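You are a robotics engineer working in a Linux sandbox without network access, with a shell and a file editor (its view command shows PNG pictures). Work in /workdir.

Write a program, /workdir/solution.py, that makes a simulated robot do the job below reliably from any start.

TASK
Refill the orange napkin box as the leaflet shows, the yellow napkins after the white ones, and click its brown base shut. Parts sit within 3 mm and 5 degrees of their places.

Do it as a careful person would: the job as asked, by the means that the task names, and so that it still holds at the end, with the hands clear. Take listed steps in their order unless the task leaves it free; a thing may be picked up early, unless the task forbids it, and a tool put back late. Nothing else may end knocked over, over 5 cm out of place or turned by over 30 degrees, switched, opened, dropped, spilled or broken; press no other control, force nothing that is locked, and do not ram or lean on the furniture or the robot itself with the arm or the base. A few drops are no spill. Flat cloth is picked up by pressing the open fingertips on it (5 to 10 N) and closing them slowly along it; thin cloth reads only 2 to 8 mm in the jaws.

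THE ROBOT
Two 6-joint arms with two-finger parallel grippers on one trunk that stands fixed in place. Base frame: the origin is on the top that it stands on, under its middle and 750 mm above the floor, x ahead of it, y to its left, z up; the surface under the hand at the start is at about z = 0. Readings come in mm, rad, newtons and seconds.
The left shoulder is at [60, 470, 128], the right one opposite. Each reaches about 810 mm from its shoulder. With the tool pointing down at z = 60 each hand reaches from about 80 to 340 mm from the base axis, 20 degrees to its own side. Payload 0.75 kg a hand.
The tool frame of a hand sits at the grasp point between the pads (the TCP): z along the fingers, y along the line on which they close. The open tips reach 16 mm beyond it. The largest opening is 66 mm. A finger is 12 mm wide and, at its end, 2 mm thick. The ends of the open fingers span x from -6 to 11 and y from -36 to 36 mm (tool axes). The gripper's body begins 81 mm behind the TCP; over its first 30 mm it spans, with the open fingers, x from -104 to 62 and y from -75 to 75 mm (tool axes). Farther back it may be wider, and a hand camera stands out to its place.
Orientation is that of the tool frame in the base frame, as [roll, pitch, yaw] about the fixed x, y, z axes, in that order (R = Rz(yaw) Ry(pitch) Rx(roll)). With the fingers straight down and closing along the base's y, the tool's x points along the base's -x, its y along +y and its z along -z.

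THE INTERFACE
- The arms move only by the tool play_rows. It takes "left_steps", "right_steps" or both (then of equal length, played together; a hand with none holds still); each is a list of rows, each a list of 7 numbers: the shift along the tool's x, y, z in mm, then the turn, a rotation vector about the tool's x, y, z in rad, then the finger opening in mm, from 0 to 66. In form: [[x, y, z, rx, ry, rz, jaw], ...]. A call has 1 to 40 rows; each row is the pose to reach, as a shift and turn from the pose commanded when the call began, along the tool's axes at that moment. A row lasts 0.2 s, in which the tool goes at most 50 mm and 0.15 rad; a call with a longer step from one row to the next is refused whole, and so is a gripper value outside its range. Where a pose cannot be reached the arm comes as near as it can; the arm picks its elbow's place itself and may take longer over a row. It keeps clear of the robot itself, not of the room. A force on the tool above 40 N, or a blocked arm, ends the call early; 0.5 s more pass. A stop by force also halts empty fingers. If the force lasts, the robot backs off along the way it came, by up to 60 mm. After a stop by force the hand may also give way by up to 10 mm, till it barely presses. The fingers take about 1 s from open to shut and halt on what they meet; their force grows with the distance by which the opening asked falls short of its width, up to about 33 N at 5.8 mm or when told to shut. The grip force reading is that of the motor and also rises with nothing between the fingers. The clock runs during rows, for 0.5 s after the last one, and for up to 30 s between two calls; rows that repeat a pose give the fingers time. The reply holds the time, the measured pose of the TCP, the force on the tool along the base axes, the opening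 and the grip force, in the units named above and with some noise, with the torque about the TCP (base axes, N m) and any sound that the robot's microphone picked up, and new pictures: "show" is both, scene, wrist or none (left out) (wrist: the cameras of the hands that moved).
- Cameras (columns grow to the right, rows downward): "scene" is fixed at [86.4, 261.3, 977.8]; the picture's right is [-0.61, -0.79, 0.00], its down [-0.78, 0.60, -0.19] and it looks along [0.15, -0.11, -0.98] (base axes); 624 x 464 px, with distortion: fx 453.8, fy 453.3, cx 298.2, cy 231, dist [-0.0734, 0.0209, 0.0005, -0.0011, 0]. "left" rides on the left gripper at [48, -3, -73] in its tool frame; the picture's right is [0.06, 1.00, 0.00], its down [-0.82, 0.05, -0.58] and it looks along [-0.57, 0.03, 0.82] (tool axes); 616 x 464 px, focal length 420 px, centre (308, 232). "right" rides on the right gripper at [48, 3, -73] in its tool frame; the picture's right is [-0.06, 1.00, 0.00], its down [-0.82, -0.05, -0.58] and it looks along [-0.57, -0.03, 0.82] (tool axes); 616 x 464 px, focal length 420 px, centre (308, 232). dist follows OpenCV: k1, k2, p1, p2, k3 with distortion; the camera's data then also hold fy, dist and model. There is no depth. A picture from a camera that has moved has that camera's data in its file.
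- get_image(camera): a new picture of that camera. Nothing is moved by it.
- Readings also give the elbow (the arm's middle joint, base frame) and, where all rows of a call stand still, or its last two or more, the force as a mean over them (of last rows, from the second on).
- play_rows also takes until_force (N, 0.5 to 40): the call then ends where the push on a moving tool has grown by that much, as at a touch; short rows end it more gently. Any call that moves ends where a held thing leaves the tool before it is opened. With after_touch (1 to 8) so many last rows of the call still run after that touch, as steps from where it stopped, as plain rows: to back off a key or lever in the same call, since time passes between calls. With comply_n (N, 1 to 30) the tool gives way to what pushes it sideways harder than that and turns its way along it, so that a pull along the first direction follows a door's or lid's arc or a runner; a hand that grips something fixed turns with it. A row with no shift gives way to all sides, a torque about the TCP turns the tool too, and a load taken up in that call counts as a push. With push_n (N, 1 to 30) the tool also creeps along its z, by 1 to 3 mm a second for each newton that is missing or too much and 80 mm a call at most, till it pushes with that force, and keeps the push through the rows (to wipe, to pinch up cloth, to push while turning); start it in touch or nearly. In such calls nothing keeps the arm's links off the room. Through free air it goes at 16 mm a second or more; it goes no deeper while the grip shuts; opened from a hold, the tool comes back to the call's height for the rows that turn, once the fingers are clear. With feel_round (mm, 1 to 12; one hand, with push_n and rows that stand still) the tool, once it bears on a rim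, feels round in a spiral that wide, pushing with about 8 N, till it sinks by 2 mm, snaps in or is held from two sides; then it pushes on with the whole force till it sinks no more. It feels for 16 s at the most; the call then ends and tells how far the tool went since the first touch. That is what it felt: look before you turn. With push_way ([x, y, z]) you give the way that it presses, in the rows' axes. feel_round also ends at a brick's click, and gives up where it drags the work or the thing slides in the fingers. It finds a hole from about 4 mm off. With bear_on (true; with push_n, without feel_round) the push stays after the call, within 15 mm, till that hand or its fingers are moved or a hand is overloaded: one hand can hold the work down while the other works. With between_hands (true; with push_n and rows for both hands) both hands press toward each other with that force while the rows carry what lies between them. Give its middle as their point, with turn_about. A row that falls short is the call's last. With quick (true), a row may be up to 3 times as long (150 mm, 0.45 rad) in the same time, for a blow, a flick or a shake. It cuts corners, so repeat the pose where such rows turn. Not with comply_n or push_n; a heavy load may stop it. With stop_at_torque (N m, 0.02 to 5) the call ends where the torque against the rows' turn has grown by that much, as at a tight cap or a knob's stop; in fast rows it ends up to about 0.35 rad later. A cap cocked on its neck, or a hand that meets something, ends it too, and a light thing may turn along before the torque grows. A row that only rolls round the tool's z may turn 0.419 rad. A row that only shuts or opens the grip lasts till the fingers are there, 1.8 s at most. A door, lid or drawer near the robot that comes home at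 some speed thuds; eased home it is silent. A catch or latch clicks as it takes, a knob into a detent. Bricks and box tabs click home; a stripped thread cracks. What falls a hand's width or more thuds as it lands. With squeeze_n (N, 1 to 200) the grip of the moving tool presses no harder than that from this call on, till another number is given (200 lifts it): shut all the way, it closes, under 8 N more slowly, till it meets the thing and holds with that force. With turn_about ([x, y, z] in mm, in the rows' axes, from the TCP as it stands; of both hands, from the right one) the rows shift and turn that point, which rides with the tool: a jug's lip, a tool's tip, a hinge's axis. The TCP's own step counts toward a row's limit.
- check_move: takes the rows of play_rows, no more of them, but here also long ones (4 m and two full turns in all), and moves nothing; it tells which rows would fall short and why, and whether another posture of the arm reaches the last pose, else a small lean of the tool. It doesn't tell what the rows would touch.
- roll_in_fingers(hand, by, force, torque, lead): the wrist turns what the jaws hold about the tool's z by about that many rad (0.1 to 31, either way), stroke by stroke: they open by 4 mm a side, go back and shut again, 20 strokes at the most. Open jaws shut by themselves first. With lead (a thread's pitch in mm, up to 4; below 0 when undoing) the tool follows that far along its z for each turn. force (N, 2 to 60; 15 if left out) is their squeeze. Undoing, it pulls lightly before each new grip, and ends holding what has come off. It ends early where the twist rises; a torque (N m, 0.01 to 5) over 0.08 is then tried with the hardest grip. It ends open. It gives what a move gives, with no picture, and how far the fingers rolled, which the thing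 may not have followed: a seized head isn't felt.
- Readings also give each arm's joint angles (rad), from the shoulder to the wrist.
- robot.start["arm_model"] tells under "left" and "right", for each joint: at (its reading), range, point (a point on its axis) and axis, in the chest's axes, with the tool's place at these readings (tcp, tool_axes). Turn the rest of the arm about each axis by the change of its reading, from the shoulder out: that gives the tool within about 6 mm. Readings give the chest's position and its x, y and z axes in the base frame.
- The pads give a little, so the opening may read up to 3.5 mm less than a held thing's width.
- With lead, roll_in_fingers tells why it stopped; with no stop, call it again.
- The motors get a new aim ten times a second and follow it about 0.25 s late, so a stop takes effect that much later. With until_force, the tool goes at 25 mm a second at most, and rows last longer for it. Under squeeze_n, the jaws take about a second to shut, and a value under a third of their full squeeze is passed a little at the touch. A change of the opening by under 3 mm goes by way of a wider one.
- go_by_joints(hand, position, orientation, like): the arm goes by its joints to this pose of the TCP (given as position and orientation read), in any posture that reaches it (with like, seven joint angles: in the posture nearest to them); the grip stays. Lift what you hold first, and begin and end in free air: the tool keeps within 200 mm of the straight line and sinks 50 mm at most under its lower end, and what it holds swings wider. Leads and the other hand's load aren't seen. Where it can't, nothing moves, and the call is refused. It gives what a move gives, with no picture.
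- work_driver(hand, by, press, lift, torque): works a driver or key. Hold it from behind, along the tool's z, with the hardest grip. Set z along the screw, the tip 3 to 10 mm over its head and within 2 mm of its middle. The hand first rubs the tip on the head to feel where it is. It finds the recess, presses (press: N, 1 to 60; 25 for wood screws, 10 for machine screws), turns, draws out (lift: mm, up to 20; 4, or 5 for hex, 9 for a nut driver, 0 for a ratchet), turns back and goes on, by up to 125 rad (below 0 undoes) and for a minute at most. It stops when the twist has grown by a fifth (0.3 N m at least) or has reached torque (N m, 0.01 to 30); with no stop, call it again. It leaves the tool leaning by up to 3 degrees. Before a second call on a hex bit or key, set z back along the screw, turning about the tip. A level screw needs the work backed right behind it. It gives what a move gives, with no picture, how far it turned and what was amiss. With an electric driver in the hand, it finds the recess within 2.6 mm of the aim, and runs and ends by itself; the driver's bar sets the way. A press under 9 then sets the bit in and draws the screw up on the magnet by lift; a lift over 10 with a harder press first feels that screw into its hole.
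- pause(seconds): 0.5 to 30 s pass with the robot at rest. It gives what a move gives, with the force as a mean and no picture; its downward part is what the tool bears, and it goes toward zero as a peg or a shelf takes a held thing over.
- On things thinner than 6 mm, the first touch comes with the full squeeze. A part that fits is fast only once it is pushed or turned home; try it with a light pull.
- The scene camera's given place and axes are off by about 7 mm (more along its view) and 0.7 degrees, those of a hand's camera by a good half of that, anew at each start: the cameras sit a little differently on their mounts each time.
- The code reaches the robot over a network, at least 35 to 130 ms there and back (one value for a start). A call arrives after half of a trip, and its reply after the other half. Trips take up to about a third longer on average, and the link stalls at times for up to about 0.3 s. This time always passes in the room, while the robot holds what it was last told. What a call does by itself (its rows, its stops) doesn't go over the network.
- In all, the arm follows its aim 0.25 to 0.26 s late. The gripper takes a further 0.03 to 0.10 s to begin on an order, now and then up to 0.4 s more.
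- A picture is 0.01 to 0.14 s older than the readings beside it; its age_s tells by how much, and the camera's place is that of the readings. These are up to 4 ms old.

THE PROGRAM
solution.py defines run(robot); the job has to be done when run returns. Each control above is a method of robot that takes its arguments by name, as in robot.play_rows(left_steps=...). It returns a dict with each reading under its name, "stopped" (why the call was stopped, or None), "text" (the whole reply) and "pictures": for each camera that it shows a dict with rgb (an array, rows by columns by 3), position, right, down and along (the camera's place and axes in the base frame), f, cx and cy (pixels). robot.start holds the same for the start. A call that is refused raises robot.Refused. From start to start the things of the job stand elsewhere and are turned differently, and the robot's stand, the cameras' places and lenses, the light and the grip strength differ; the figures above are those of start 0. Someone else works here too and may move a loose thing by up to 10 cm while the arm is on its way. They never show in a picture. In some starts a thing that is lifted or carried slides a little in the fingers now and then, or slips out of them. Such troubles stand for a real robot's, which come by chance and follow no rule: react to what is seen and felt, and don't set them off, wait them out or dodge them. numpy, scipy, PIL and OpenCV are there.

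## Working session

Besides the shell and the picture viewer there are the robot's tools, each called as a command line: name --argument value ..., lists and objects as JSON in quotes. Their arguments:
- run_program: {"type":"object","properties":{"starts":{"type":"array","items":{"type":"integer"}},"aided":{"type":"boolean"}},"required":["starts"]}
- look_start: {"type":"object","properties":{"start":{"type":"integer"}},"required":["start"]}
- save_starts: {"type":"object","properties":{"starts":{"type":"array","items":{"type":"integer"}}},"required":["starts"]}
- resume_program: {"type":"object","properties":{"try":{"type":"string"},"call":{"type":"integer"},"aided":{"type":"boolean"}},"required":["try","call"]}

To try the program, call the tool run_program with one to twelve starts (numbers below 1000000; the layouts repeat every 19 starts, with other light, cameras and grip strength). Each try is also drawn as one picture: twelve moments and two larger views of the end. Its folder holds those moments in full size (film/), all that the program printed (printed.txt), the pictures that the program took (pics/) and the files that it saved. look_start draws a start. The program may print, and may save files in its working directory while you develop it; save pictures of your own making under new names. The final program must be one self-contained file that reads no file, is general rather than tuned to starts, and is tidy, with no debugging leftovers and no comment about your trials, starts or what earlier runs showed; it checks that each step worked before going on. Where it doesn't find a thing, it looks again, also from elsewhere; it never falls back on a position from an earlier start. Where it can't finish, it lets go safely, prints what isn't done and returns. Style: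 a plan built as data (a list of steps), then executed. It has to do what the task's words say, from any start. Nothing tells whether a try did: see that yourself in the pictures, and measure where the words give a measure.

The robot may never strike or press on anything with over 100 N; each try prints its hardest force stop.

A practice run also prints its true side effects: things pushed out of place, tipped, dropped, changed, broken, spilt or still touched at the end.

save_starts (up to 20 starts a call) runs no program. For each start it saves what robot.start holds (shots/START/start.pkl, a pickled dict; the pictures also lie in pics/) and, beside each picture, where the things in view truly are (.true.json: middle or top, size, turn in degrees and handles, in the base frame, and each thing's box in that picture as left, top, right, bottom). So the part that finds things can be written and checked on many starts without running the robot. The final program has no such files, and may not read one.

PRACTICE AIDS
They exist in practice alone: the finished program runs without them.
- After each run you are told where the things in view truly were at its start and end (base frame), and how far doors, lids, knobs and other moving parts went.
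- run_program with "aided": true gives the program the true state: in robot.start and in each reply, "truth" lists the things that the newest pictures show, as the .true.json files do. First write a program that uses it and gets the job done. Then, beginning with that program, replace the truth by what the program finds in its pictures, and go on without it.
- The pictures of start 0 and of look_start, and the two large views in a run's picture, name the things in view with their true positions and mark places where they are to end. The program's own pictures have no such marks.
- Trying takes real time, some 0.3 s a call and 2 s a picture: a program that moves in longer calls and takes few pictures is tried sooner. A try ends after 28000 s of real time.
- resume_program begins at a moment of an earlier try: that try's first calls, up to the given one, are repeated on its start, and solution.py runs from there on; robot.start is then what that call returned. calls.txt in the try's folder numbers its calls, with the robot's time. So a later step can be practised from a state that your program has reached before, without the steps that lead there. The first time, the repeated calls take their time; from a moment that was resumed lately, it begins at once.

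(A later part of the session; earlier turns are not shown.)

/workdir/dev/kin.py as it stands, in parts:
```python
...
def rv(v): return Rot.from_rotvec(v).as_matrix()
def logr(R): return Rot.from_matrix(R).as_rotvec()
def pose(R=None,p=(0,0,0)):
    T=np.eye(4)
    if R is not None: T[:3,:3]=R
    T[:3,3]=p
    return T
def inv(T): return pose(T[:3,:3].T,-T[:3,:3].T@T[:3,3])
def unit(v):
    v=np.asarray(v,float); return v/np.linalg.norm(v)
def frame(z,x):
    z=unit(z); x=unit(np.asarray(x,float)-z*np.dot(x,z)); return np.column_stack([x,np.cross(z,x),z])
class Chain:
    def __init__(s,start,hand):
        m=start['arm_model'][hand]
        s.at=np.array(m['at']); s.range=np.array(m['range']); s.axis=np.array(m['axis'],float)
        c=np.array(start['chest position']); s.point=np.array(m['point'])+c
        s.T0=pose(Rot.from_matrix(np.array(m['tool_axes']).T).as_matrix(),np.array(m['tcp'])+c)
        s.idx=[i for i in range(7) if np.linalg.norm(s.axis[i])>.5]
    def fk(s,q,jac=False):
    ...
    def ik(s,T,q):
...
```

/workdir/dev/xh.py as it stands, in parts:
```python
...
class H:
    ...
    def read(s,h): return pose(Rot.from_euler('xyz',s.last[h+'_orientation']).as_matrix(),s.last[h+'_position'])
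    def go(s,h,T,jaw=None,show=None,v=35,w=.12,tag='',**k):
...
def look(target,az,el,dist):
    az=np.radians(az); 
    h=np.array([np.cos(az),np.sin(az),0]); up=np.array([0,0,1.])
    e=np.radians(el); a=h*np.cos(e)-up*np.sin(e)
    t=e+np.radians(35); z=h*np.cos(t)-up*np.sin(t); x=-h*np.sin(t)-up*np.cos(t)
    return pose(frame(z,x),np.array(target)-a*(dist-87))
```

View /workdir/v/a.png

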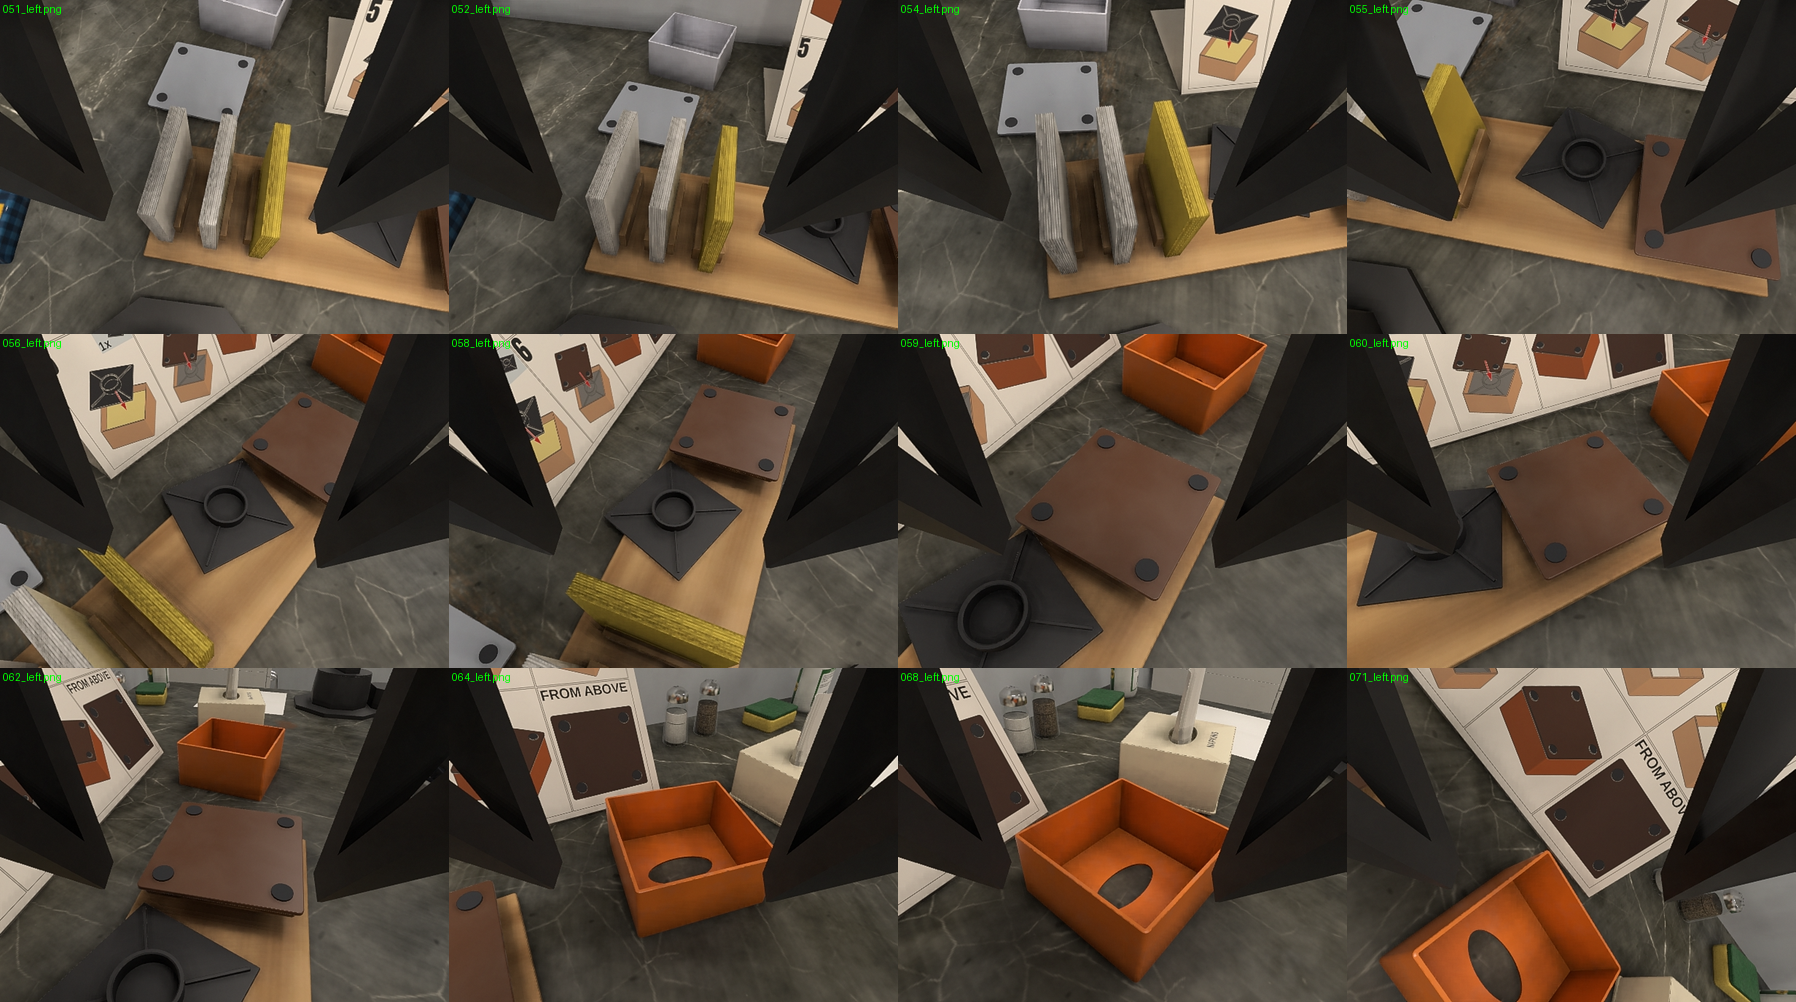

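```bash
cd /workdir; cat > dev/vis.py <<'E'
import cv2
X_,Y_,Z_=np.eye(3)
def apply(T,P): return P@T[:3,:3].T+T[:3,3]
def nudge(T,d): return pose(rv(d[3:])@T[:3,:3],T[:3,3]+d[:3])
def gap(A,B): return np.r_[A[:3,3]-B[:3,3],logr(A[:3,:3]@B[:3,:3].T)]
def band(x,a,b,c,d): return np.clip(np.minimum((x-a)/(b-a),(d-x)/(d-c)),0,1)
def sample(img,uv):
    uv=np.asarray(uv,np.float32); f=uv.reshape(-1,uv.shape[-2] if uv.ndim>2 else 1,2)
    out=cv2.remap(img,f[...,0],f[...,1],cv2.INTER_LINEAR,borderMode=cv2.BORDER_REPLICATE)
    return out.reshape(uv.shape[:-1]+img.shape[2:])
class View:
    def __init__(s,pic):
        s.pose=pose(Rot.from_matrix(np.column_stack([pic['right'],pic['down'],pic['along']])).as_matrix(),pic['position'])
        s.f=np.array([pic['f'],pic.get('fy',pic['f'])]); s.c=np.array([pic['cx'],pic['cy']])+OFF
        s.dist=np.asarray(pic.get('dist',np.zeros(5)),float)
        s.raw=pic['rgb']; s.h,s.w=s.raw.shape[:2]
        s.rgb=cv2.GaussianBlur(s.raw.astype(np.float32),(0,0),.7)
        lg=np.log(s.rgb+6); a=lg[...,0]-lg[...,1]; b=lg[...,1]-lg[...,2]
        g=(np.abs(a)<.2)&(np.abs(b)<.3)&(s.rgb[...,1]>45)&(s.rgb[...,1]<200)
        s.a=a-np.median(a[g]); s.b=b-np.median(b[g]); s.l=s.rgb.max(2)
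        s.maps={}
    def tone(s,k):
        if k not in s.maps: s.maps[k]=TONES[k](s.a,s.b,s.l).astype(np.float32)
        return s.maps[k]
    def project(s,P):
        C=apply(inv(s.pose),P); z=np.maximum(C[...,2:],1); x=C[...,:2]/z
        if s.dist.any():
            k1,k2,p1,p2,k3=s.dist; r=np.minimum((x*x).sum(-1,keepdims=True),2); u,v=x[...,:1],x[...,1:]
            x=x*(1+r*(k1+r*(k2+r*k3)))+np.concatenate([2*p1*u*v+p2*(r+2*u*u),p1*(r+2*v*v)+2*p2*u*v],-1)
        return x*s.f+s.c
OFF=np.array([0.,0.])
TONES={'orange':lambda a,b,l:band(a,.36,.5,1.3,1.6)*band(b,.1,.3,2,3),
 'brown':lambda a,b,l:band(a,.12,.22,.5,.62)*band(b,-.1,0,.28,.4),
 'yellow':lambda a,b,l:band(a,-.15,-.05,.25,.35)*band(b,.3,.5,3,4),
 'white':lambda a,b,l:band(a,-.2,-.1,.12,.2)*band(b,-.3,-.2,.25,.4)*band(l,50,90,300,400),
 'dark':lambda a,b,l:band(a,-.25,-.15,.1,.18)*band(b,-.3,-.2,.15,.25)*band(l,-9,-1,90,130)}
class Shape:
    def __init__(s): s.rows=[]; s.solids=[]; s.tags=[]
    def add(s,p,t,n1,n2,r,kind,tag):
        s.rows.append(np.r_[p,t,n1,n2,r,kind]); s.tags.append(tag)
    def block(s,half,zlo,zhi,r=.4,corner=.4,step=4,tag='',edges='tbv',kind=0,solid=True,inward=False):
        for k in range(4):
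            n=rv(Z_*k*np.pi/2)@X_; t=np.cross(Z_,n); m=-n if inward else n
            span=half-corner-1.5
            for u in np.linspace(-span,span,int(2*span/step)+1):
                if 't' in edges: s.add(n*half-m*r+t*u+Z_*(zhi-r),t,m,Z_,r,kind,tag+'t')
                if 'b' in edges: s.add(n*half-m*r+t*u+Z_*(zlo+r),t,m,-Z_,r,kind,tag+'b')
            if 'v' in edges:
                for z in np.arange(zlo+step/2+.5,zhi-step/2,step): s.add((n+t)*(half-corner)+Z_*z,Z_,n,t,corner,kind,tag+'v')
        if solid: s.solids.append(([-half,-half,zlo],[half,half,zhi]))
        return s
    def circle(s,c,rad,n,kind,tag,inward=False):
        for a in np.arange(n)*2*np.pi/n:
            d=rv(Z_*a)@X_; s.add(np.array(c)+d*rad,np.cross(Z_,d),-d if inward else d,Z_,0,kind,tag)
        return s
    def done(s,tone):
        A=np.array(s.rows); s.p,s.t,s.n1,s.n2,s.r,s.kind=A[:,:3],A[:,3:6],A[:,6:9],A[:,9:12],A[:,12],A[:,13]
        s.tone=tone; s.tags=np.array(s.tags); return s
def hidden(P,eye,solids,T,grow):
    Ti=inv(T); P=apply(Ti,P); d=apply(Ti,eye)-P; d[np.abs(d)<1e-9]=1e-9
    out=np.zeros(len(P),bool)
    for lo,hi in solids:
        a=(np.array(lo)-grow-P)/d; b=(np.array(hi)+grow-P)/d
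        out|=np.maximum(np.minimum(a,b).max(1),0)<np.minimum(np.maximum(a,b).min(1),1)
    return out
def outline(view,shape,T,others=()):
    R=T[:3,:3]; P=apply(T,shape.p); t=shape.t@R.T; n1=shape.n1@R.T; n2=shape.n2@R.T
    eye=view.pose[:3,3]; v=eye-P; v/=np.linalg.norm(v,axis=1,keepdims=True)
    a=(n1*v).sum(1); b=(n2*v).sum(1)
    m=np.cross(t,v); m/=np.linalg.norm(m,axis=1,keepdims=True)+1e-9
    sil=a*b<0
    m*=np.where(sil,np.sign((m*(n1+n2)).sum(1)),np.sign((m*n1).sum(1)))[:,None]
    keep=sil|((shape.kind>0)&(b>0))
    P=P+np.where(sil[:,None],m,(n1+n2)*.707)*shape.r[:,None]
    keep&=~hidden(P,eye,shape.solids,T,-.45)
    for solids,To in others: keep&=~hidden(P,eye,solids,To,.8)
    uv=view.project(P); e=view.project(P+t)-uv; n=e[:,::-1]*[1,-1]; n/=np.linalg.norm(n,axis=1,keepdims=True)+1e-9
    n*=np.sign(((view.project(P+m)-uv)*n).sum(1))[:,None]
    keep&=(uv>3).all(1)&(uv[:,0]<view.w-4)&(uv[:,1]<view.h-4)
    i=np.flatnonzero(keep)
    return i,P[i],uv[i],n[i]
def edges(view,shape,i,uv,n,reach):
    k=np.arange(-reach-3,reach+4); pts=uv[:,None]+k[None,:,None]*n[:,None]
    t=n[:,None,::-1]*[1,-1]
    C=(sample(view.rgb,pts-t)+sample(view.rgb,pts+t))/2; M=sample(view.tone(shape.tone),pts)
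    g=np.linalg.norm(C[:,2:]-C[:,:-2],axis=2); lum=C[:,3:-3].max(2)
    g0,gl,gr=g[:,2:-2],g[:,1:-3],g[:,3:-1]
    inside,outside=M[:,:-6],M[:,6:]
    kind=shape.kind[i][:,None]
    colour=np.where(kind==0,inside*(1-.85*outside),np.where(kind==2,outside*(1-.85*inside),inside))
    sc=g0/(g0+4+.08*lum)*colour*((g0>=gl)&(g0>gr))
    j=(sc*np.exp(-.5*(k[3:-3]/(.9*reach))**2)).argmax(1); r=np.arange(len(j))
    a,b,c=gl[r,j],g0[r,j],gr[r,j]
    off=k[3:-3][j]+np.clip(.5*(a-c)/np.minimum(a-2*b+c,-1e-6),-.5,.5)
    return off,sc[r,j]
def refine(view,shape,T,sig,others=(),reaches=(10,7,5,3,3,2),prior=None):
    prior=T if prior is None else prior; W=np.diag(1/np.square(sig))
    for reach in reaches:
        i,P,uv,n=outline(view,shape,T,others)
        if len(i)<10: return T,0,None
        off,sc=edges(view,shape,i,uv,n,reach); w0=np.clip((sc-.15)/.35,0,1)
        G=np.stack([((view.project(P+a*.1)-uv)*n).sum(1)*10 for a in np.eye(3)],1)
        J=np.hstack([G,np.cross(P-T[:3,3],G)]); d=np.zeros(6); e=gap(prior,T)
        for c in (2,1,.6,.4):
            w=w0/(1+((off-J@d)/(c*reach*.5))**2)**2
            H=(J.T*w)@J; d=np.linalg.solve(H+W,(J.T*w)@off+W@e)
        T=nudge(T,d)
    res=off-J@d
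    return T,float((w0*(np.abs(res)<1)).mean()),dict(H=H,i=i,uv=uv+n*(J@d)[:,None],n=n,res=res,w=w0,J=J,G=G,P=P)
def evidence(view,tone):
    key=('ev',tone)
    if key not in view.maps:
        img=view.rgb; M=view.tone(tone)
        gx=cv2.Sobel(img,-1,1,0)/4; gy=cv2.Sobel(img,-1,0,1)/4
        full=np.sqrt((gx*gx+gy*gy).sum(2)); out=[]
        for a in np.arange(16)*np.pi/8:
            c,s=np.cos(a),np.sin(a); g=np.linalg.norm(gx*np.float32(c)+gy*np.float32(s),axis=2)
            e=g/(full+4+.08*view.l)*(g/(full+1e-3))**4
            sh=lambda d:cv2.warpAffine(M,np.float32([[1,0,-d*c],[0,1,-d*s]]),(view.w,view.h))
            ins,outs=sh(-2.5),sh(2.5)
            ch=[cv2.GaussianBlur(cv2.dilate(x,np.ones((5,5))),(0,0),1.5)[::2,::2] for x in(e*ins*(1-.85*outs),e*ins)]
            out.append(ch)
        view.maps[key]=np.array(out,np.float32)
    return view.maps[key]
def search(view,shape,guesses,shift,others=(),keep=4):
    s=int(shift/2); ev=np.pad(evidence(view,shape.tone),((0,0),(0,0),(s,s),(s,s))); found=[]
    for T in guesses:
        i,P,uv,n=outline(view,shape,T,others)
        if len(i)<20: continue
        k=np.round(np.arctan2(n[:,1],n[:,0])*8/np.pi).astype(int); kind=shape.kind[i]
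        k=(k+8*(kind==2))%16; acc=np.zeros((2*s+1,2*s+1),np.float32)
        for (x,y),a,c in zip((uv/2).round().astype(int),k,(kind==1)*1): acc+=ev[a,c,y:y+2*s+1,x:x+2*s+1]
        y,x=np.unravel_index(acc.argmax(),acc.shape)
        C=apply(inv(view.pose),T[:3,3]); C2=C+np.r_[2*(np.array([x,y])-s)/view.f*C[2],0]
        R=view.pose[:3,:3]; turn=rv(R@np.cross(unit(C),unit(C2))); eye=view.pose[:3,3]
        found.append((acc[y,x]/(len(i)+15),pose(turn@T[:3,:3],eye+turn@(T[:3,3]-eye))))
    found.sort(key=lambda f:-f[0])
    return found[:keep]
def locate(view,shape,guesses,shift,sig,others=(),keep=3):
    fits=[refine(view,shape,T,sig,others) for _,T in search(view,shape,guesses,shift,others,keep)]
    return max(fits,key=lambda f:f[1]) if fits else (None,0,None)
def draw(view,fits,scale=2):
    im=cv2.resize(view.raw,None,fx=scale,fy=scale,interpolation=cv2.INTER_CUBIC).copy()
    for T,q,d in fits:
        if d is None: continue
        for u,r,w in zip(d['uv'],d['res'],d['w']):
            cv2.circle(im,tuple(((u+.5)*scale-.5).round().astype(int).tolist()),1,(0,255,0) if abs(r)<1 and w>.3 else (255,0,255),-1)
    return im
E
cat > dev/an2.py <<'E'
import pickle,sys
exec(open('dev/kin.py').read()); exec(open('dev/vis.py').read())
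from PIL import Image
np.set_printoptions(precision=2,suppress=True,linewidth=200)
BOX=Shape().block(58,0,60,r=.5,corner=3).done('orange')
def tpose(t,z): return pose(rv(Z_*np.radians(t['yaw'])),np.r_[t['centre'][:2],z])
out={}
for s in [0,1,7]:
    st,L=pickle.load(open(f'runs/004_start{s}/log.pkl','rb'))
    tr={t['name']:t for t in st['truth']}; B=tpose(tr['orange napkin box'],0); ims=[]; out[s]=[]
    for k,(tag,h,T,r) in enumerate(L):
        if tag in('box','fr') and h in r.get('pictures',{}):
            v=View(r['pictures'][h])
            F,q,d=locate(v,BOX,[B],70,[30,30,30,.1,.1,.1])
            if d is None: continue
            E=B@inv(F); M=pose(Rot.from_euler('xyz',r[h+'_orientation']).as_matrix(),r[h+'_position'])
            g=gap(E@M,M); cov=np.sqrt(np.diag(np.linalg.inv(d['H']+np.eye(6)*1e-6)))*.4
            ok=(abs(d['res'])<1)&(d['w']>.3)
            if s<2 and (tag=='box'): print(s,h,tag,'q%.2f rms %.2f'%(q,d['res'][ok].std()),'tcp err',g[:3].round(1),np.degrees(g[3:]).round(1),'sd',cov[:3],np.degrees(cov[3:]),[ (t,round(d['res'][ok&(BOX.tags[d['i']]==t)].mean(),2)) for t in 'tbv' if (ok&(BOX.tags[d['i']]==t)).sum()>3][:0])
            out[s].append((k,h,M,v.pose,F,d['H'],q,np.array(r[h+'_joint angles']),B))
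            ims.append(draw(v,[(F,q,d)]))
    if s==1: Image.fromarray(np.hstack([ims[1][:700,200:1100],ims[19][100:800,200:1100]])).save('v/a.png')
pickle.dump(out,open('v/fits.pkl','wb'))
E
time python3 dev/an2.py
```

```text
0 right box q1.00 rms 0.06 tcp err [ 4.8  3.7 -0.4] [-1.7 -4.   7.4] sd [0.1  0.09 0.09] [0.16 0.15 0.05] []
0 right box q1.00 rms 0.11 tcp err [ 7.5  6.7 -3. ] [-1.6 -4.4  7.3] sd [0.07 0.06 0.09] [0.15 0.11 0.06] []
0 right box q0.98 rms 0.10 tcp err [ 5.   3.8 -4.6] [-2.6 -4.   7.2] sd [0.05 0.09 0.1 ] [0.13 0.16 0.08] []
0 right box q0.90 rms 0.13 tcp err [3.9 4.2 0.2] [-1.1 -2.5  6.2] sd [0.13 0.09 0.11] [0.16 0.17 0.05] []
0 right box q1.00 rms 0.07 tcp err [ 6.5  5.2 -3.7] [-2.4 -5.2  7.5] sd [0.1  0.12 0.1 ] [0.12 0.11 0.06] []
0 right box q0.91 rms 0.24 tcp err [ 4.1  3.5 -0.2] [-2.5 -3.7  7.1] sd [0.06 0.07 0.1 ] [0.16 0.23 0.09] []
0 right box q1.00 rms 0.13 tcp err [ 6.6  4.5 -5.4] [-1.  -4.   6.9] sd [0.05 0.04 0.09] [0.14 0.12 0.05] []
0 right box q0.81 rms 0.34 tcp err [ 6.7 13.2  0.5] [-4.6 -3.1  6.6] sd [0.13 0.13 0.13] [0.29 0.19 0.08] []
0 right box q1.00 rms 0.10 tcp err [ 6.7  3.2 -5.2] [-1.5 -4.1  6.6] sd [0.15 0.15 0.14] [0.23 0.22 0.07] []
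0 right box q1.00 rms 0.07 tcp err [ 4.9  4.9 -0.9] [-1.7 -3.9  7.7] sd [0.08 0.07 0.06] [0.13 0.12 0.04] []
0 right box q0.98 rms 0.11 tcp err [ 6.3  4.5 -4.7] [-1.6 -4.   7.4] sd [0.1  0.09 0.08] [0.16 0.15 0.05] []
0 left box q0.99 rms 0.17 tcp err [-2.6 -0.8  5.2] [-2.2  3.   2.9] sd [0.06 0.09 0.09] [0.13 0.15 0.08] []
0 left box q0.99 rms 0.10 tcp err [-2.9  0.9  3. ] [-1.5  3.2  3. ] sd [0.09 0.11 0.1 ] [0.11 0.1  0.06] []
0 left box q0.93 rms 0.28 tcp err [3.6 3.3 4.7] [-4.5  4.1  3.1] sd [0.09 0.18 0.18] [0.11 0.14 0.08] []
0 left box q0.94 rms 0.36 tcp err [3.1 4.8 7.3] [-3.   4.3  3.2] sd [0.14 0.27 0.17] [0.15 0.13 0.12] []
0 left box q0.78 rms 0.48 tcp err [-2.4  4.1  2.5] [-4.1  2.6  3. ] sd [0.07 0.11 0.13] [0.14 0.16 0.09] []
0 left box q0.98 rms 0.19 tcp err [-0.4  6.6  8.7] [-2.4  3.3  3.7] sd [0.28 0.23 0.36] [0.3  0.53 0.18] []
0 left box q0.95 rms 0.15 tcp err [2.  5.6 3.8] [-2.6  2.9  3.5] sd [0.88 0.52 1.03] [1.09 1.58 0.16] []
0 left box q0.76 rms 0.47 tcp err [-2.3  7.7  3.2] [-4.4  2.2  4.1] sd [0.54 0.5  0.27] [0.14 0.89 0.8 ] []
0 left box q0.83 rms 0.49 tcp err [ 9.1 12.1  1.6] [-5.8  5.1  2. ] sd [0.16 0.39 0.25] [0.22 0.29 0.31] []
0 left box q0.96 rms 0.20 tcp err [ 0.4 -0.3  6.5] [-2.2  3.7  3.3] sd [0.18 0.39 0.47] [0.51 0.41 0.11] []
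1 right box q0.99 rms 0.14 tcp err [-4.7 -2.3  7.5] [-1.1 -1.5  3.2] sd [0.11 0.08 0.1 ] [0.18 0.12 0.05] []
1 right box q0.90 rms 0.23 tcp err [-7.   1.2  7.1] [-0.7 -1.8  3.3] sd [0.08 0.05 0.1 ] [0.19 0.16 0.08] []
1 right box q1.00 rms 0.07 tcp err [-2.8 -4.9  7.2] [-1.6 -1.8  3.2] sd [0.1  0.12 0.11] [0.16 0.12 0.06] []
1 right box q0.89 rms 0.11 tcp err [-4.3  1.2  8.1] [-1.2 -1.   2.5] sd [0.18 0.07 0.14] [0.19 0.21 0.08] []
1 right box q1.00 rms 0.10 tcp err [-4.9 -4.2  6.1] [-1.1 -2.   3.5] sd [0.07 0.14 0.13] [0.15 0.11 0.08] []
1 right box q0.88 rms 0.12 tcp err [ 0.5 -3.5  8.2] [-2.  -1.3  3.1] sd [0.05 0.08 0.1 ] [0.19 0.17 0.08] []
1 right box q0.96 rms 0.10 tcp err [-6.6  3.4  6.5] [-0.6 -1.8  2.9] sd [0.09 0.12 0.11] [0.16 0.24 0.06] []
1 right box q0.99 rms 0.12 tcp err [-4.8 -2.2  7.4] [-1.  -1.6  3.2] sd [0.09 0.07 0.09] [0.18 0.11 0.05] []
1 right box q0.99 rms 0.13 tcp err [-3.9 -2.5  7.5] [-0.9 -1.4  2.9] sd [0.09 0.2  0.22] [0.38 0.14 0.1 ] []
1 right box q0.94 rms 0.15 tcp err [-4.7 -1.8  7.4] [-1.3 -1.5  3.3] sd [0.09 0.06 0.09] [0.13 0.1  0.05] []
1 right box q0.99 rms 0.12 tcp err [-4.8 -2.2  7.4] [-1.  -1.6  3.2] sd [0.09 0.07 0.09] [0.18 0.11 0.05] []
1 left box q1.00 rms 0.19 tcp err [-6.  -0.6  2. ] [-1.4  2.7  3.8] sd [0.05 0.09 0.09] [0.13 0.14 0.08] []
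1 left box q0.94 rms 0.27 tcp err [-6.7 -2.6  0.8] [-0.7  2.3  4.1] sd [0.13 0.08 0.11] [0.14 0.18 0.1 ] []
1 left box q0.80 rms 0.16 tcp err [-5.6  3.8  7.5] [-1.6  2.7  3.9] sd [0.14 0.17 0.15] [0.11 0.19 0.07] []
1 left box q0.87 rms 0.32 tcp err [-1.   4.1  0.8] [-2.8  4.3  3.4] sd [0.11 0.28 0.17] [0.13 0.12 0.12] []
1 left box q0.85 rms 0.23 tcp err [-4.9 -0.3  2.5] [-1.5  3.   4. ] sd [0.05 0.08 0.08] [0.1  0.12 0.07] []
1 left box q0.89 rms 0.38 tcp err [ 3.6 -1.7  7.5] [-1.   4.6  3.1] sd [0.23 0.17 0.19] [0.18 0.39 0.3 ] []
1 left box q0.98 rms 0.18 tcp err [2.9 1.5 4.8] [-2.2  3.5  3.5] sd [0.22 0.09 0.22] [0.14 0.45 0.1 ] []
1 left box q0.83 rms 0.29 tcp err [ 0.2 -0.3  0.6] [-2.6  3.7  2.6] sd [0.32 3.4  1.14] [2.42 3.92 4.47] []
1 left box q0.95 rms 0.17 tcp err [-3.8 -0.5  2.2] [-1.5  3.6  4.1] sd [0.16 0.29 0.27] [0.37 0.3  0.31] []
1 left box q0.79 rms 0.12 tcp err [-1.3  6.7  4.6] [-1.5  3.9  3.7] sd [0.32 1.1  1.34] [1.61 0.38 0.07] []
real	0m19.931s
user	0m21.136s
sys	0m1.192s
```

View /workdir/v/a.png

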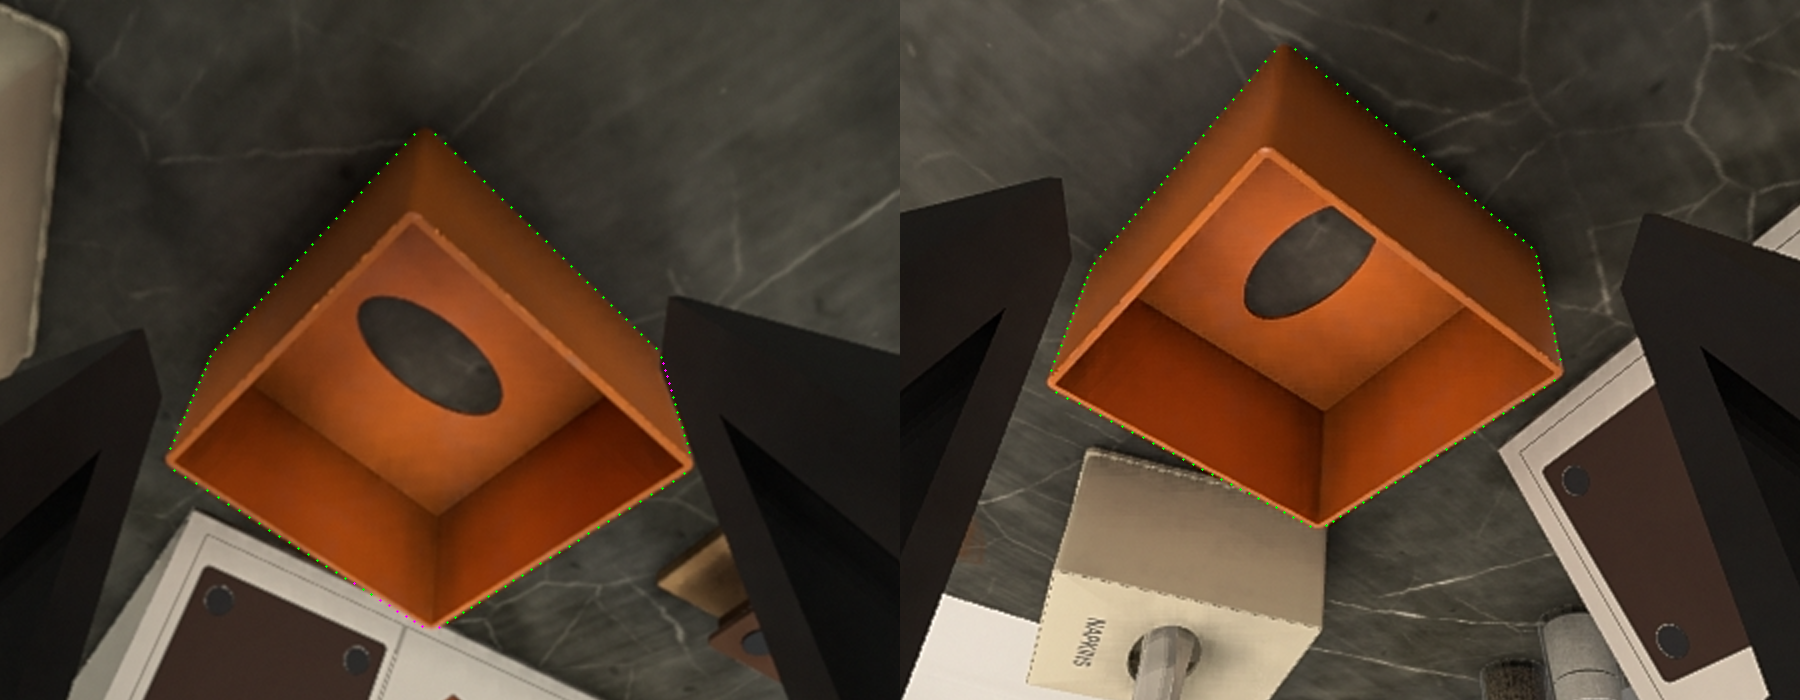

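```bash
cd /workdir; cat > dev/an3.py <<'E'
import pickle,sys
exec(open('dev/kin.py').read()); exec(open('dev/vis.py').read())
np.set_printoptions(precision=1,suppress=True,linewidth=200)
F=pickle.load(open('v/fits.pkl','rb'))
for s in F:
  st,L=pickle.load(open(f'runs/004_start{s}/log.pkl','rb'))
  for hand in ['right','left']:
    ch=Chain(st,hand); print('==',s,hand)
    Q=[(k,np.array(r[hand+'_joint angles'])) for k,(tag,h,T,r) in enumerate(L) if h==hand]
    dirs={}; d=np.zeros(7)
    for (k0,a),(k,b) in zip(Q,Q[1:]):
        d=np.clip(d+(b-a)/.01,-1,1); dirs[k]=d
    A=[];y=[];A2=[];y2=[]
    for k,h,M,C,T,H,q,qq,B in F[s]:
        if h!=hand: continue
        g=gap(B@inv(T)@M,M)
        if L[k][0]=='fr' and (s==0 or hand=='left' and s==7): print(k,'q%.2f'%q,g[:3],np.degrees(g[3:]),dirs[k][ch.idx])
        if q<.85 or np.linalg.eigvalsh(H[3:,3:]-H[3:,:3]@np.linalg.solve(H[:3,:3],H[:3,3:])).min()<3000: continue
        _,J,_=ch.fk(qq,True)
        A.append(J[3:]); y.append(np.degrees(g[3:])); A2.append(np.eye(3)); 
    for name,a in(('joint',A),('const',A2)):
        a=np.vstack(a); yy=np.hstack(y); x=np.linalg.solve(a.T@a+np.eye(a.shape[1])*.003,a.T@yy)
        print(name,x,'rms %.2f'%(a@x-yy).std(),len(y))
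E
python3 dev/an3.py
```

```text
== 0 right
14 q0.99 [ 6.3  4.2 -4.7] [-1.5 -4.   7.5] [-0.5 -1.   1.  -0.5 -1.   0.2]
17 q0.81 [ 7.6 13.6  5.5] [-5.4 -2.5  6.9] [-1.   0.8 -1.   1.  -1.  -1. ]
20 q1.00 [ 4.9  4.2 -0.1] [-1.7 -3.9  7.2] [ 0.7  1.  -1.   0.4  1.   0.6]
23 q0.97 [ 6.2  4.4 -4.6] [-1.6 -4.   7.4] [ 0.6  1.   1.   1.  -1.   0.3]
26 q0.95 [ 6.   4.5 -4.6] [-1.8 -4.   7.4] [-0.3  1.  -1.   1.   1.  -1. ]
29 q0.89 [ 6.6  7.2 -2.9] [-2.5 -3.8  7.1] [ 1.  -0.6 -1.  -0.7  1.   1. ]
32 q0.94 [ 4.3  2.8 -2.1] [-1.6 -3.8  7.7] [-1. -1.  1.  1. -1. -1.]
35 q0.99 [ 6.   4.3 -4.9] [-1.6 -4.1  7.6] [-1.  -1.   1.   0.6 -1.  -1. ]
joint [ 0.8 -0.3 -0.3 -4.3 -0.1 -6. ] rms 0.09 16
const [-1.7 -4.   7.2] rms 0.44 16
== 0 left
61 q0.95 [ 0.7 -0.1  6.6] [-2.   3.6  3.5] [ 1. -1.  1.  1. -1. -1.]
64 q0.90 [1.2 0.6 6. ] [-2.2  3.8  3.4] [ 1. -1.  1. -1. -1.  1.]
67 q0.69 [10.   8.4 10.2] [-3.   6.4  1.2] [-0.3  1.  -1.   1.   1.  -1. ]
70 q0.93 [ 0.7 -0.3  6.9] [-2.2  3.8  3.2] [-1.  -1.   0.5  1.  -1.  -1. ]
73 q0.93 [-2.9 -3.8  9.6] [-0.5  2.6  3.4] [ 1. -1. -1.  1.  1. -1.]
76 q0.79 [-3.7  2.7  4.5] [-2.7  2.1  3.3] [ 1. -1.  1. -1. -1.  1.]
79 q0.78 [ 2.2  4.9 20. ] [-0.5  2.8  3.2] [-1.  1. -1.  1.  1. -1.]
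82 q0.96 [0.6 0.  6.7] [-2.3  3.8  3.4] [-0.3 -0.1  1.  -1.  -1.   0.6]
joint [-0.4 -1.1 -1.1  4.1  1.5  2.1] rms 0.63 4
const [-2.8  3.6  3. ] rms 0.73 4
== 1 right
joint [ 0.8  0.6  0.6 -2.  -1.  -2.1] rms 0.14 18
const [-1.1 -1.6  3.2] rms 0.25 18
== 1 left
joint [ 1.6 -1.2 -1.2  2.2  2.3  5.1] rms 0.44 3
const [-1.6  3.1  3.8] rms 0.71 3
== 7 right
joint [-0.4 -0.2 -0.2  2.5 -1.1 -1.5] rms 0.11 19
const [2.5 1.4 0.7] rms 0.26 19
== 7 left
61 q0.82 [0.5 9.6 4.9] [1.  1.1 1.5] [ 1.  -1.   1.   1.  -1.  -0.9]
64 q0.82 [0.3 9.4 5.2] [1.1 1.1 1.6] [ 1. -1.  1. -1. -1.  1.]
67 q0.74 [5.2 3.7 5.7] [2.8 3.  1. ] [-1.  1. -1.  1.  1. -1.]
70 q0.86 [-3.1 12.6 -1.7] [-1.  -0.1  1.8] [-1.  -1.   0.5  1.  -1.  -1. ]
73 q0.72 [2.3 5.  3.9] [2.4 2.4 1.4] [ 1. -1. -1.  1.  1. -1.]
76 q0.82 [0.4 9.6 5. ] [1.  1.1 1.6] [ 1.  -1.   1.  -1.  -0.8  1. ]
79 q0.84 [4.4 5.1 6.7] [2.5 2.8 1.2] [-1.  1. -1.  1.  1. -1.]
82 q1.00 [ 0.5 10.6  4. ] [0.5 1.2 1.6] [-0.5  0.3  1.  -1.  -1.   1. ]
joint [-1.4  0.1  0.1 -0.3  0.3  0.7] rms 0.44 6
const [0.5 0.2 2. ] rms 0.47 6
```

```bash
cd /workdir; cat > dev/x3.py <<'E'
def roll(T,a): return T@pose(rv([0,0,np.radians(a)]))
def run(robot):
    h=H(robot); rng=np.random.default_rng(1)
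    h.go('right',pose(h.cmd['right'][:3,:3],[300,-300,280]))
    h.go('right',look([450,-100,400],30,-10,300))
    h.go('left',look([450,250,400],-20,-10,300))
    for j in (66,56,46,36,26,14,66):
        for a in('left','right'): h.go(a,h.cmd[a],jaw=j,tag='jaw'); h.go(a,h.cmd[a],jaw=j,show='wrist',tag='jaw')
    h.go('right',look([250,120,300],80,-5,300))
    for a in (0,45,90,135):
        h.go('left',roll(pose(frame([0,0,-1],[0,1,0]),[270,120,250]),-a+80),tag='gr',jaw=40)
        h.log.append(('grpic','right',h.cmd['right'],robot.get_image(camera='right')))
    h.go('right',pose(h.cmd['right'][:3,:3],[250,-300,300]))
    T=pose(frame([.25,-.66,-.7],[1,.38,0]),[250,0,170])
    h.go('left',T)
    ch=Chain(robot.start,'left'); q,_=ch.ik(T,h.last['left_joint angles'])
    sg=np.array([.5,1,0,-1,.6,1,.6])
    for d in [4]*10+[-4]*16+[4]*12+[-2]*20+[10]*4+[-10]*5+[30,-30,30,-30,60,-60]:
        q=q+sg*d/1000; h.go('left',ch.fk(q),tag='loop')
    for i in range(3): h.log.append(('loop','left',h.cmd['left'],robot.pause(seconds=2)))
    print(robot.check_move(left_steps=[[0,0,100,0,0,0,40],[0,0,500,0,0,0,40]]))
    pickle.dump((robot.start,h.log),open('log.pkl','wb'))
E
cat dev/kin.py dev/xh.py dev/x3.py > solution.py
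```

```text
(no output)
```

run_program --starts '[0]'

```text
start 0: the program ran to its end; ended at 160 s after 119 calls; force stops 0; side effects: none; picture: runs/005_start0/film.png
truly, at the start (base frame, mm): orange napkin box middle [305.0, -72.0, 30.0], turned -120.0 degrees; white napkin wad middle [334.0, 483.0, 61.0], turned -90.0 degrees; white napkin wad middle [333.0, 435.0, 61.0], turned -90.0 degrees; yellow napkin wad middle [332.0, 388.0, 61.0], turned -90.0 degrees; lifter plate middle [297.0, 307.0, 15.0], turned -174.0 degrees; brown snap base middle [326.0, 152.0, 36.0], turned -91.0 degrees; standing paper napkin middle [349.0, -240.0, 90.0], its own corners [[348.0, -208.0, 40.0], [353.0, -272.0, 40.0], [355.0, -282.0, 138.0], [342.0, -198.0, 138.0]], 8% lying open; full napkin box middle [350.0, -240.0, 35.0], turned -82.0 degrees; full napkin box base middle [350.0, -240.0, 7.0], turned -82.0 degrees; napkin box leaflet middle [581.0, 111.0, 133.0], turned -98.0 degrees; refill board middle [330.0, 294.0, 19.0], turned -91.0 degrees; napkin box base middle [504.0, 435.0, 7.0], turned -88.0 degrees; salt shaker middle [570.0, -200.0, 44.0], turned -90.0 degrees; pepper shaker middle [580.0, -270.0, 44.0], turned -90.0 degrees
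truly, at the end (base frame, mm): orange napkin box middle [305.0, -72.0, 30.0], turned -120.0 degrees; white napkin wad middle [334.0, 483.0, 61.0], turned -90.0 degrees; white napkin wad middle [333.0, 435.0, 61.0], turned -90.0 degrees; yellow napkin wad middle [332.0, 388.0, 61.0], turned -90.0 degrees; lifter plate middle [297.0, 307.0, 15.0], turned -174.0 degrees; brown snap base middle [326.0, 152.0, 36.0], turned -91.0 degrees; standing paper napkin middle [349.0, -240.0, 90.0], its own corners [[348.0, -208.0, 40.0], [353.0, -272.0, 40.0], [355.0, -282.0, 138.0], [342.0, -198.0, 138.0]], 8% lying open; full napkin box middle [350.0, -240.0, 35.0], turned -82.0 degrees; boxed napkin stack middle [350.0, -240.0, 22.0]; full napkin box base middle [350.0, -240.0, 7.0], turned -82.0 degrees; refill board middle [330.0, 294.0, 19.0], turned -91.0 degrees; napkin box leaflet middle [581.0, 111.0, 133.0], turned -98.0 degrees; open paper napkin middle [340.0, -480.0, 1.0], its own corners [[243.0, -368.0, 0.0], [228.0, -577.0, 0.0], [437.0, -592.0, 0.0], [452.0, -383.0, 0.0]], 100% lying open; salt shaker middle [570.0, -200.0, 44.0], turned -90.0 degrees; pepper shaker middle [580.0, -270.0, 44.0], turned -90.0 degrees; sponge middle [560.0, -410.0, 16.0]
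{'stopped': None, 'text': 'left hand would fall short: row 2 (row 2: joint 2 at its end (1 is at the shoulder); short by 180.0 mm and 0.0 rad; no clear posture reaches the last pose from here)', 'left hand would fall short': 'row 2 (row 2: joint 2 at its end (1 is at the shoulder); short by 180.0 mm and 0.0 rad; no clear posture reaches the last pose from here)', 'pictures': {}}
```

```bash
cd /workdir; cat > dev/an4.py <<'E'
import pickle,sys
exec(open('dev/kin.py').read())
from PIL import Image
import cv2
np.set_printoptions(precision=1,suppress=True,linewidth=200)
st,L=pickle.load(open(f'runs/005_start0/log.pkl','rb'))
ch=Chain(st,'left'); D=[]
for tag,h,T,r in L:
    if tag!='loop': continue
    q0=np.array(r[h+'_joint angles'])
    M=pose(Rot.from_euler('xyz',r[h+'_orientation']).as_matrix(),r[h+'_position'])
    D.append(np.r_[ch.ik(T,q0)[0][ch.idx],ch.ik(M,q0)[0][ch.idx]]*1000)
D=np.array(D); D-=np.r_[D[0,:6],D[0,:6]]
im=np.full((800,1500,3),255,np.uint8)
for j in range(6):
    ox,oy=500*(j%3),400*(j//3)+200
    for col,c in((j,(255,0,0)),(j+6,(0,0,255))):
        pts=np.c_[ox+np.arange(len(D))*6+10,oy-D[:,col]*3].astype(np.int32); cv2.polylines(im,[pts],False,c,1)
        for p in pts: cv2.circle(im,tuple(p.tolist()),2,c,-1)
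    for y in range(-60,61,10): cv2.line(im,(ox,oy+y*3),(ox+6,oy+y*3),(0,0,0))
Image.fromarray(im).save('v/a.png')
print(D[-10:,:6]-D[-10:,6:])
J=[r['pictures'][h]['rgb'] for tag,h,T,r in L if tag=='jaw' and h in r['pictures'] and h=='left']
print([r[h+'_grip_width'] for tag,h,T,r in L if tag=='jaw' and h in r['pictures']])
G=[r['pictures']['right']['rgb'][::-1,::-1] for tag,h,T,r in L if tag=='grpic']
g=lambda a:(255*(a/255.)**.6).astype(np.uint8)
Image.fromarray(g(np.vstack([np.hstack([J[0],J[2],J[4]]),np.hstack([G[0],G[1],G[2]])]))).save('v/b.png')
E
python3 dev/an4.py
```

```text
[[ -2.5 -33.4   3.5   7.2  -1.   -2.5]
 [  2.4  -4.   -7.8  24.8  -1.5 -12.7]
 [ -4.3 -32.5  11.6  18.3 -16.7  -9.2]
 [  0.6  -4.   -9.   20.6  -0.5 -10.1]
 [ -4.9 -33.5  13.5  22.6 -15.7 -22.1]
 [  1.6  -2.5  -7.3  20.1  -0.1  -0.5]
 [ -4.2 -37.1   6.   20.7  -3.6 -15.5]
 [ -3.5 -36.1   4.7  19.4  -3.3 -13.8]
 [ -2.5 -34.7   3.6  17.4  -3.6 -11.3]
 [ -2.3 -33.4   1.9  18.7  -1.2 -13. ]]
[65.8, 66.0, 55.9, 56.2, 46.1, 46.0, 36.0, 36.1, 26.1, 25.8, 13.9, 14.0, 66.0, 65.8]
```

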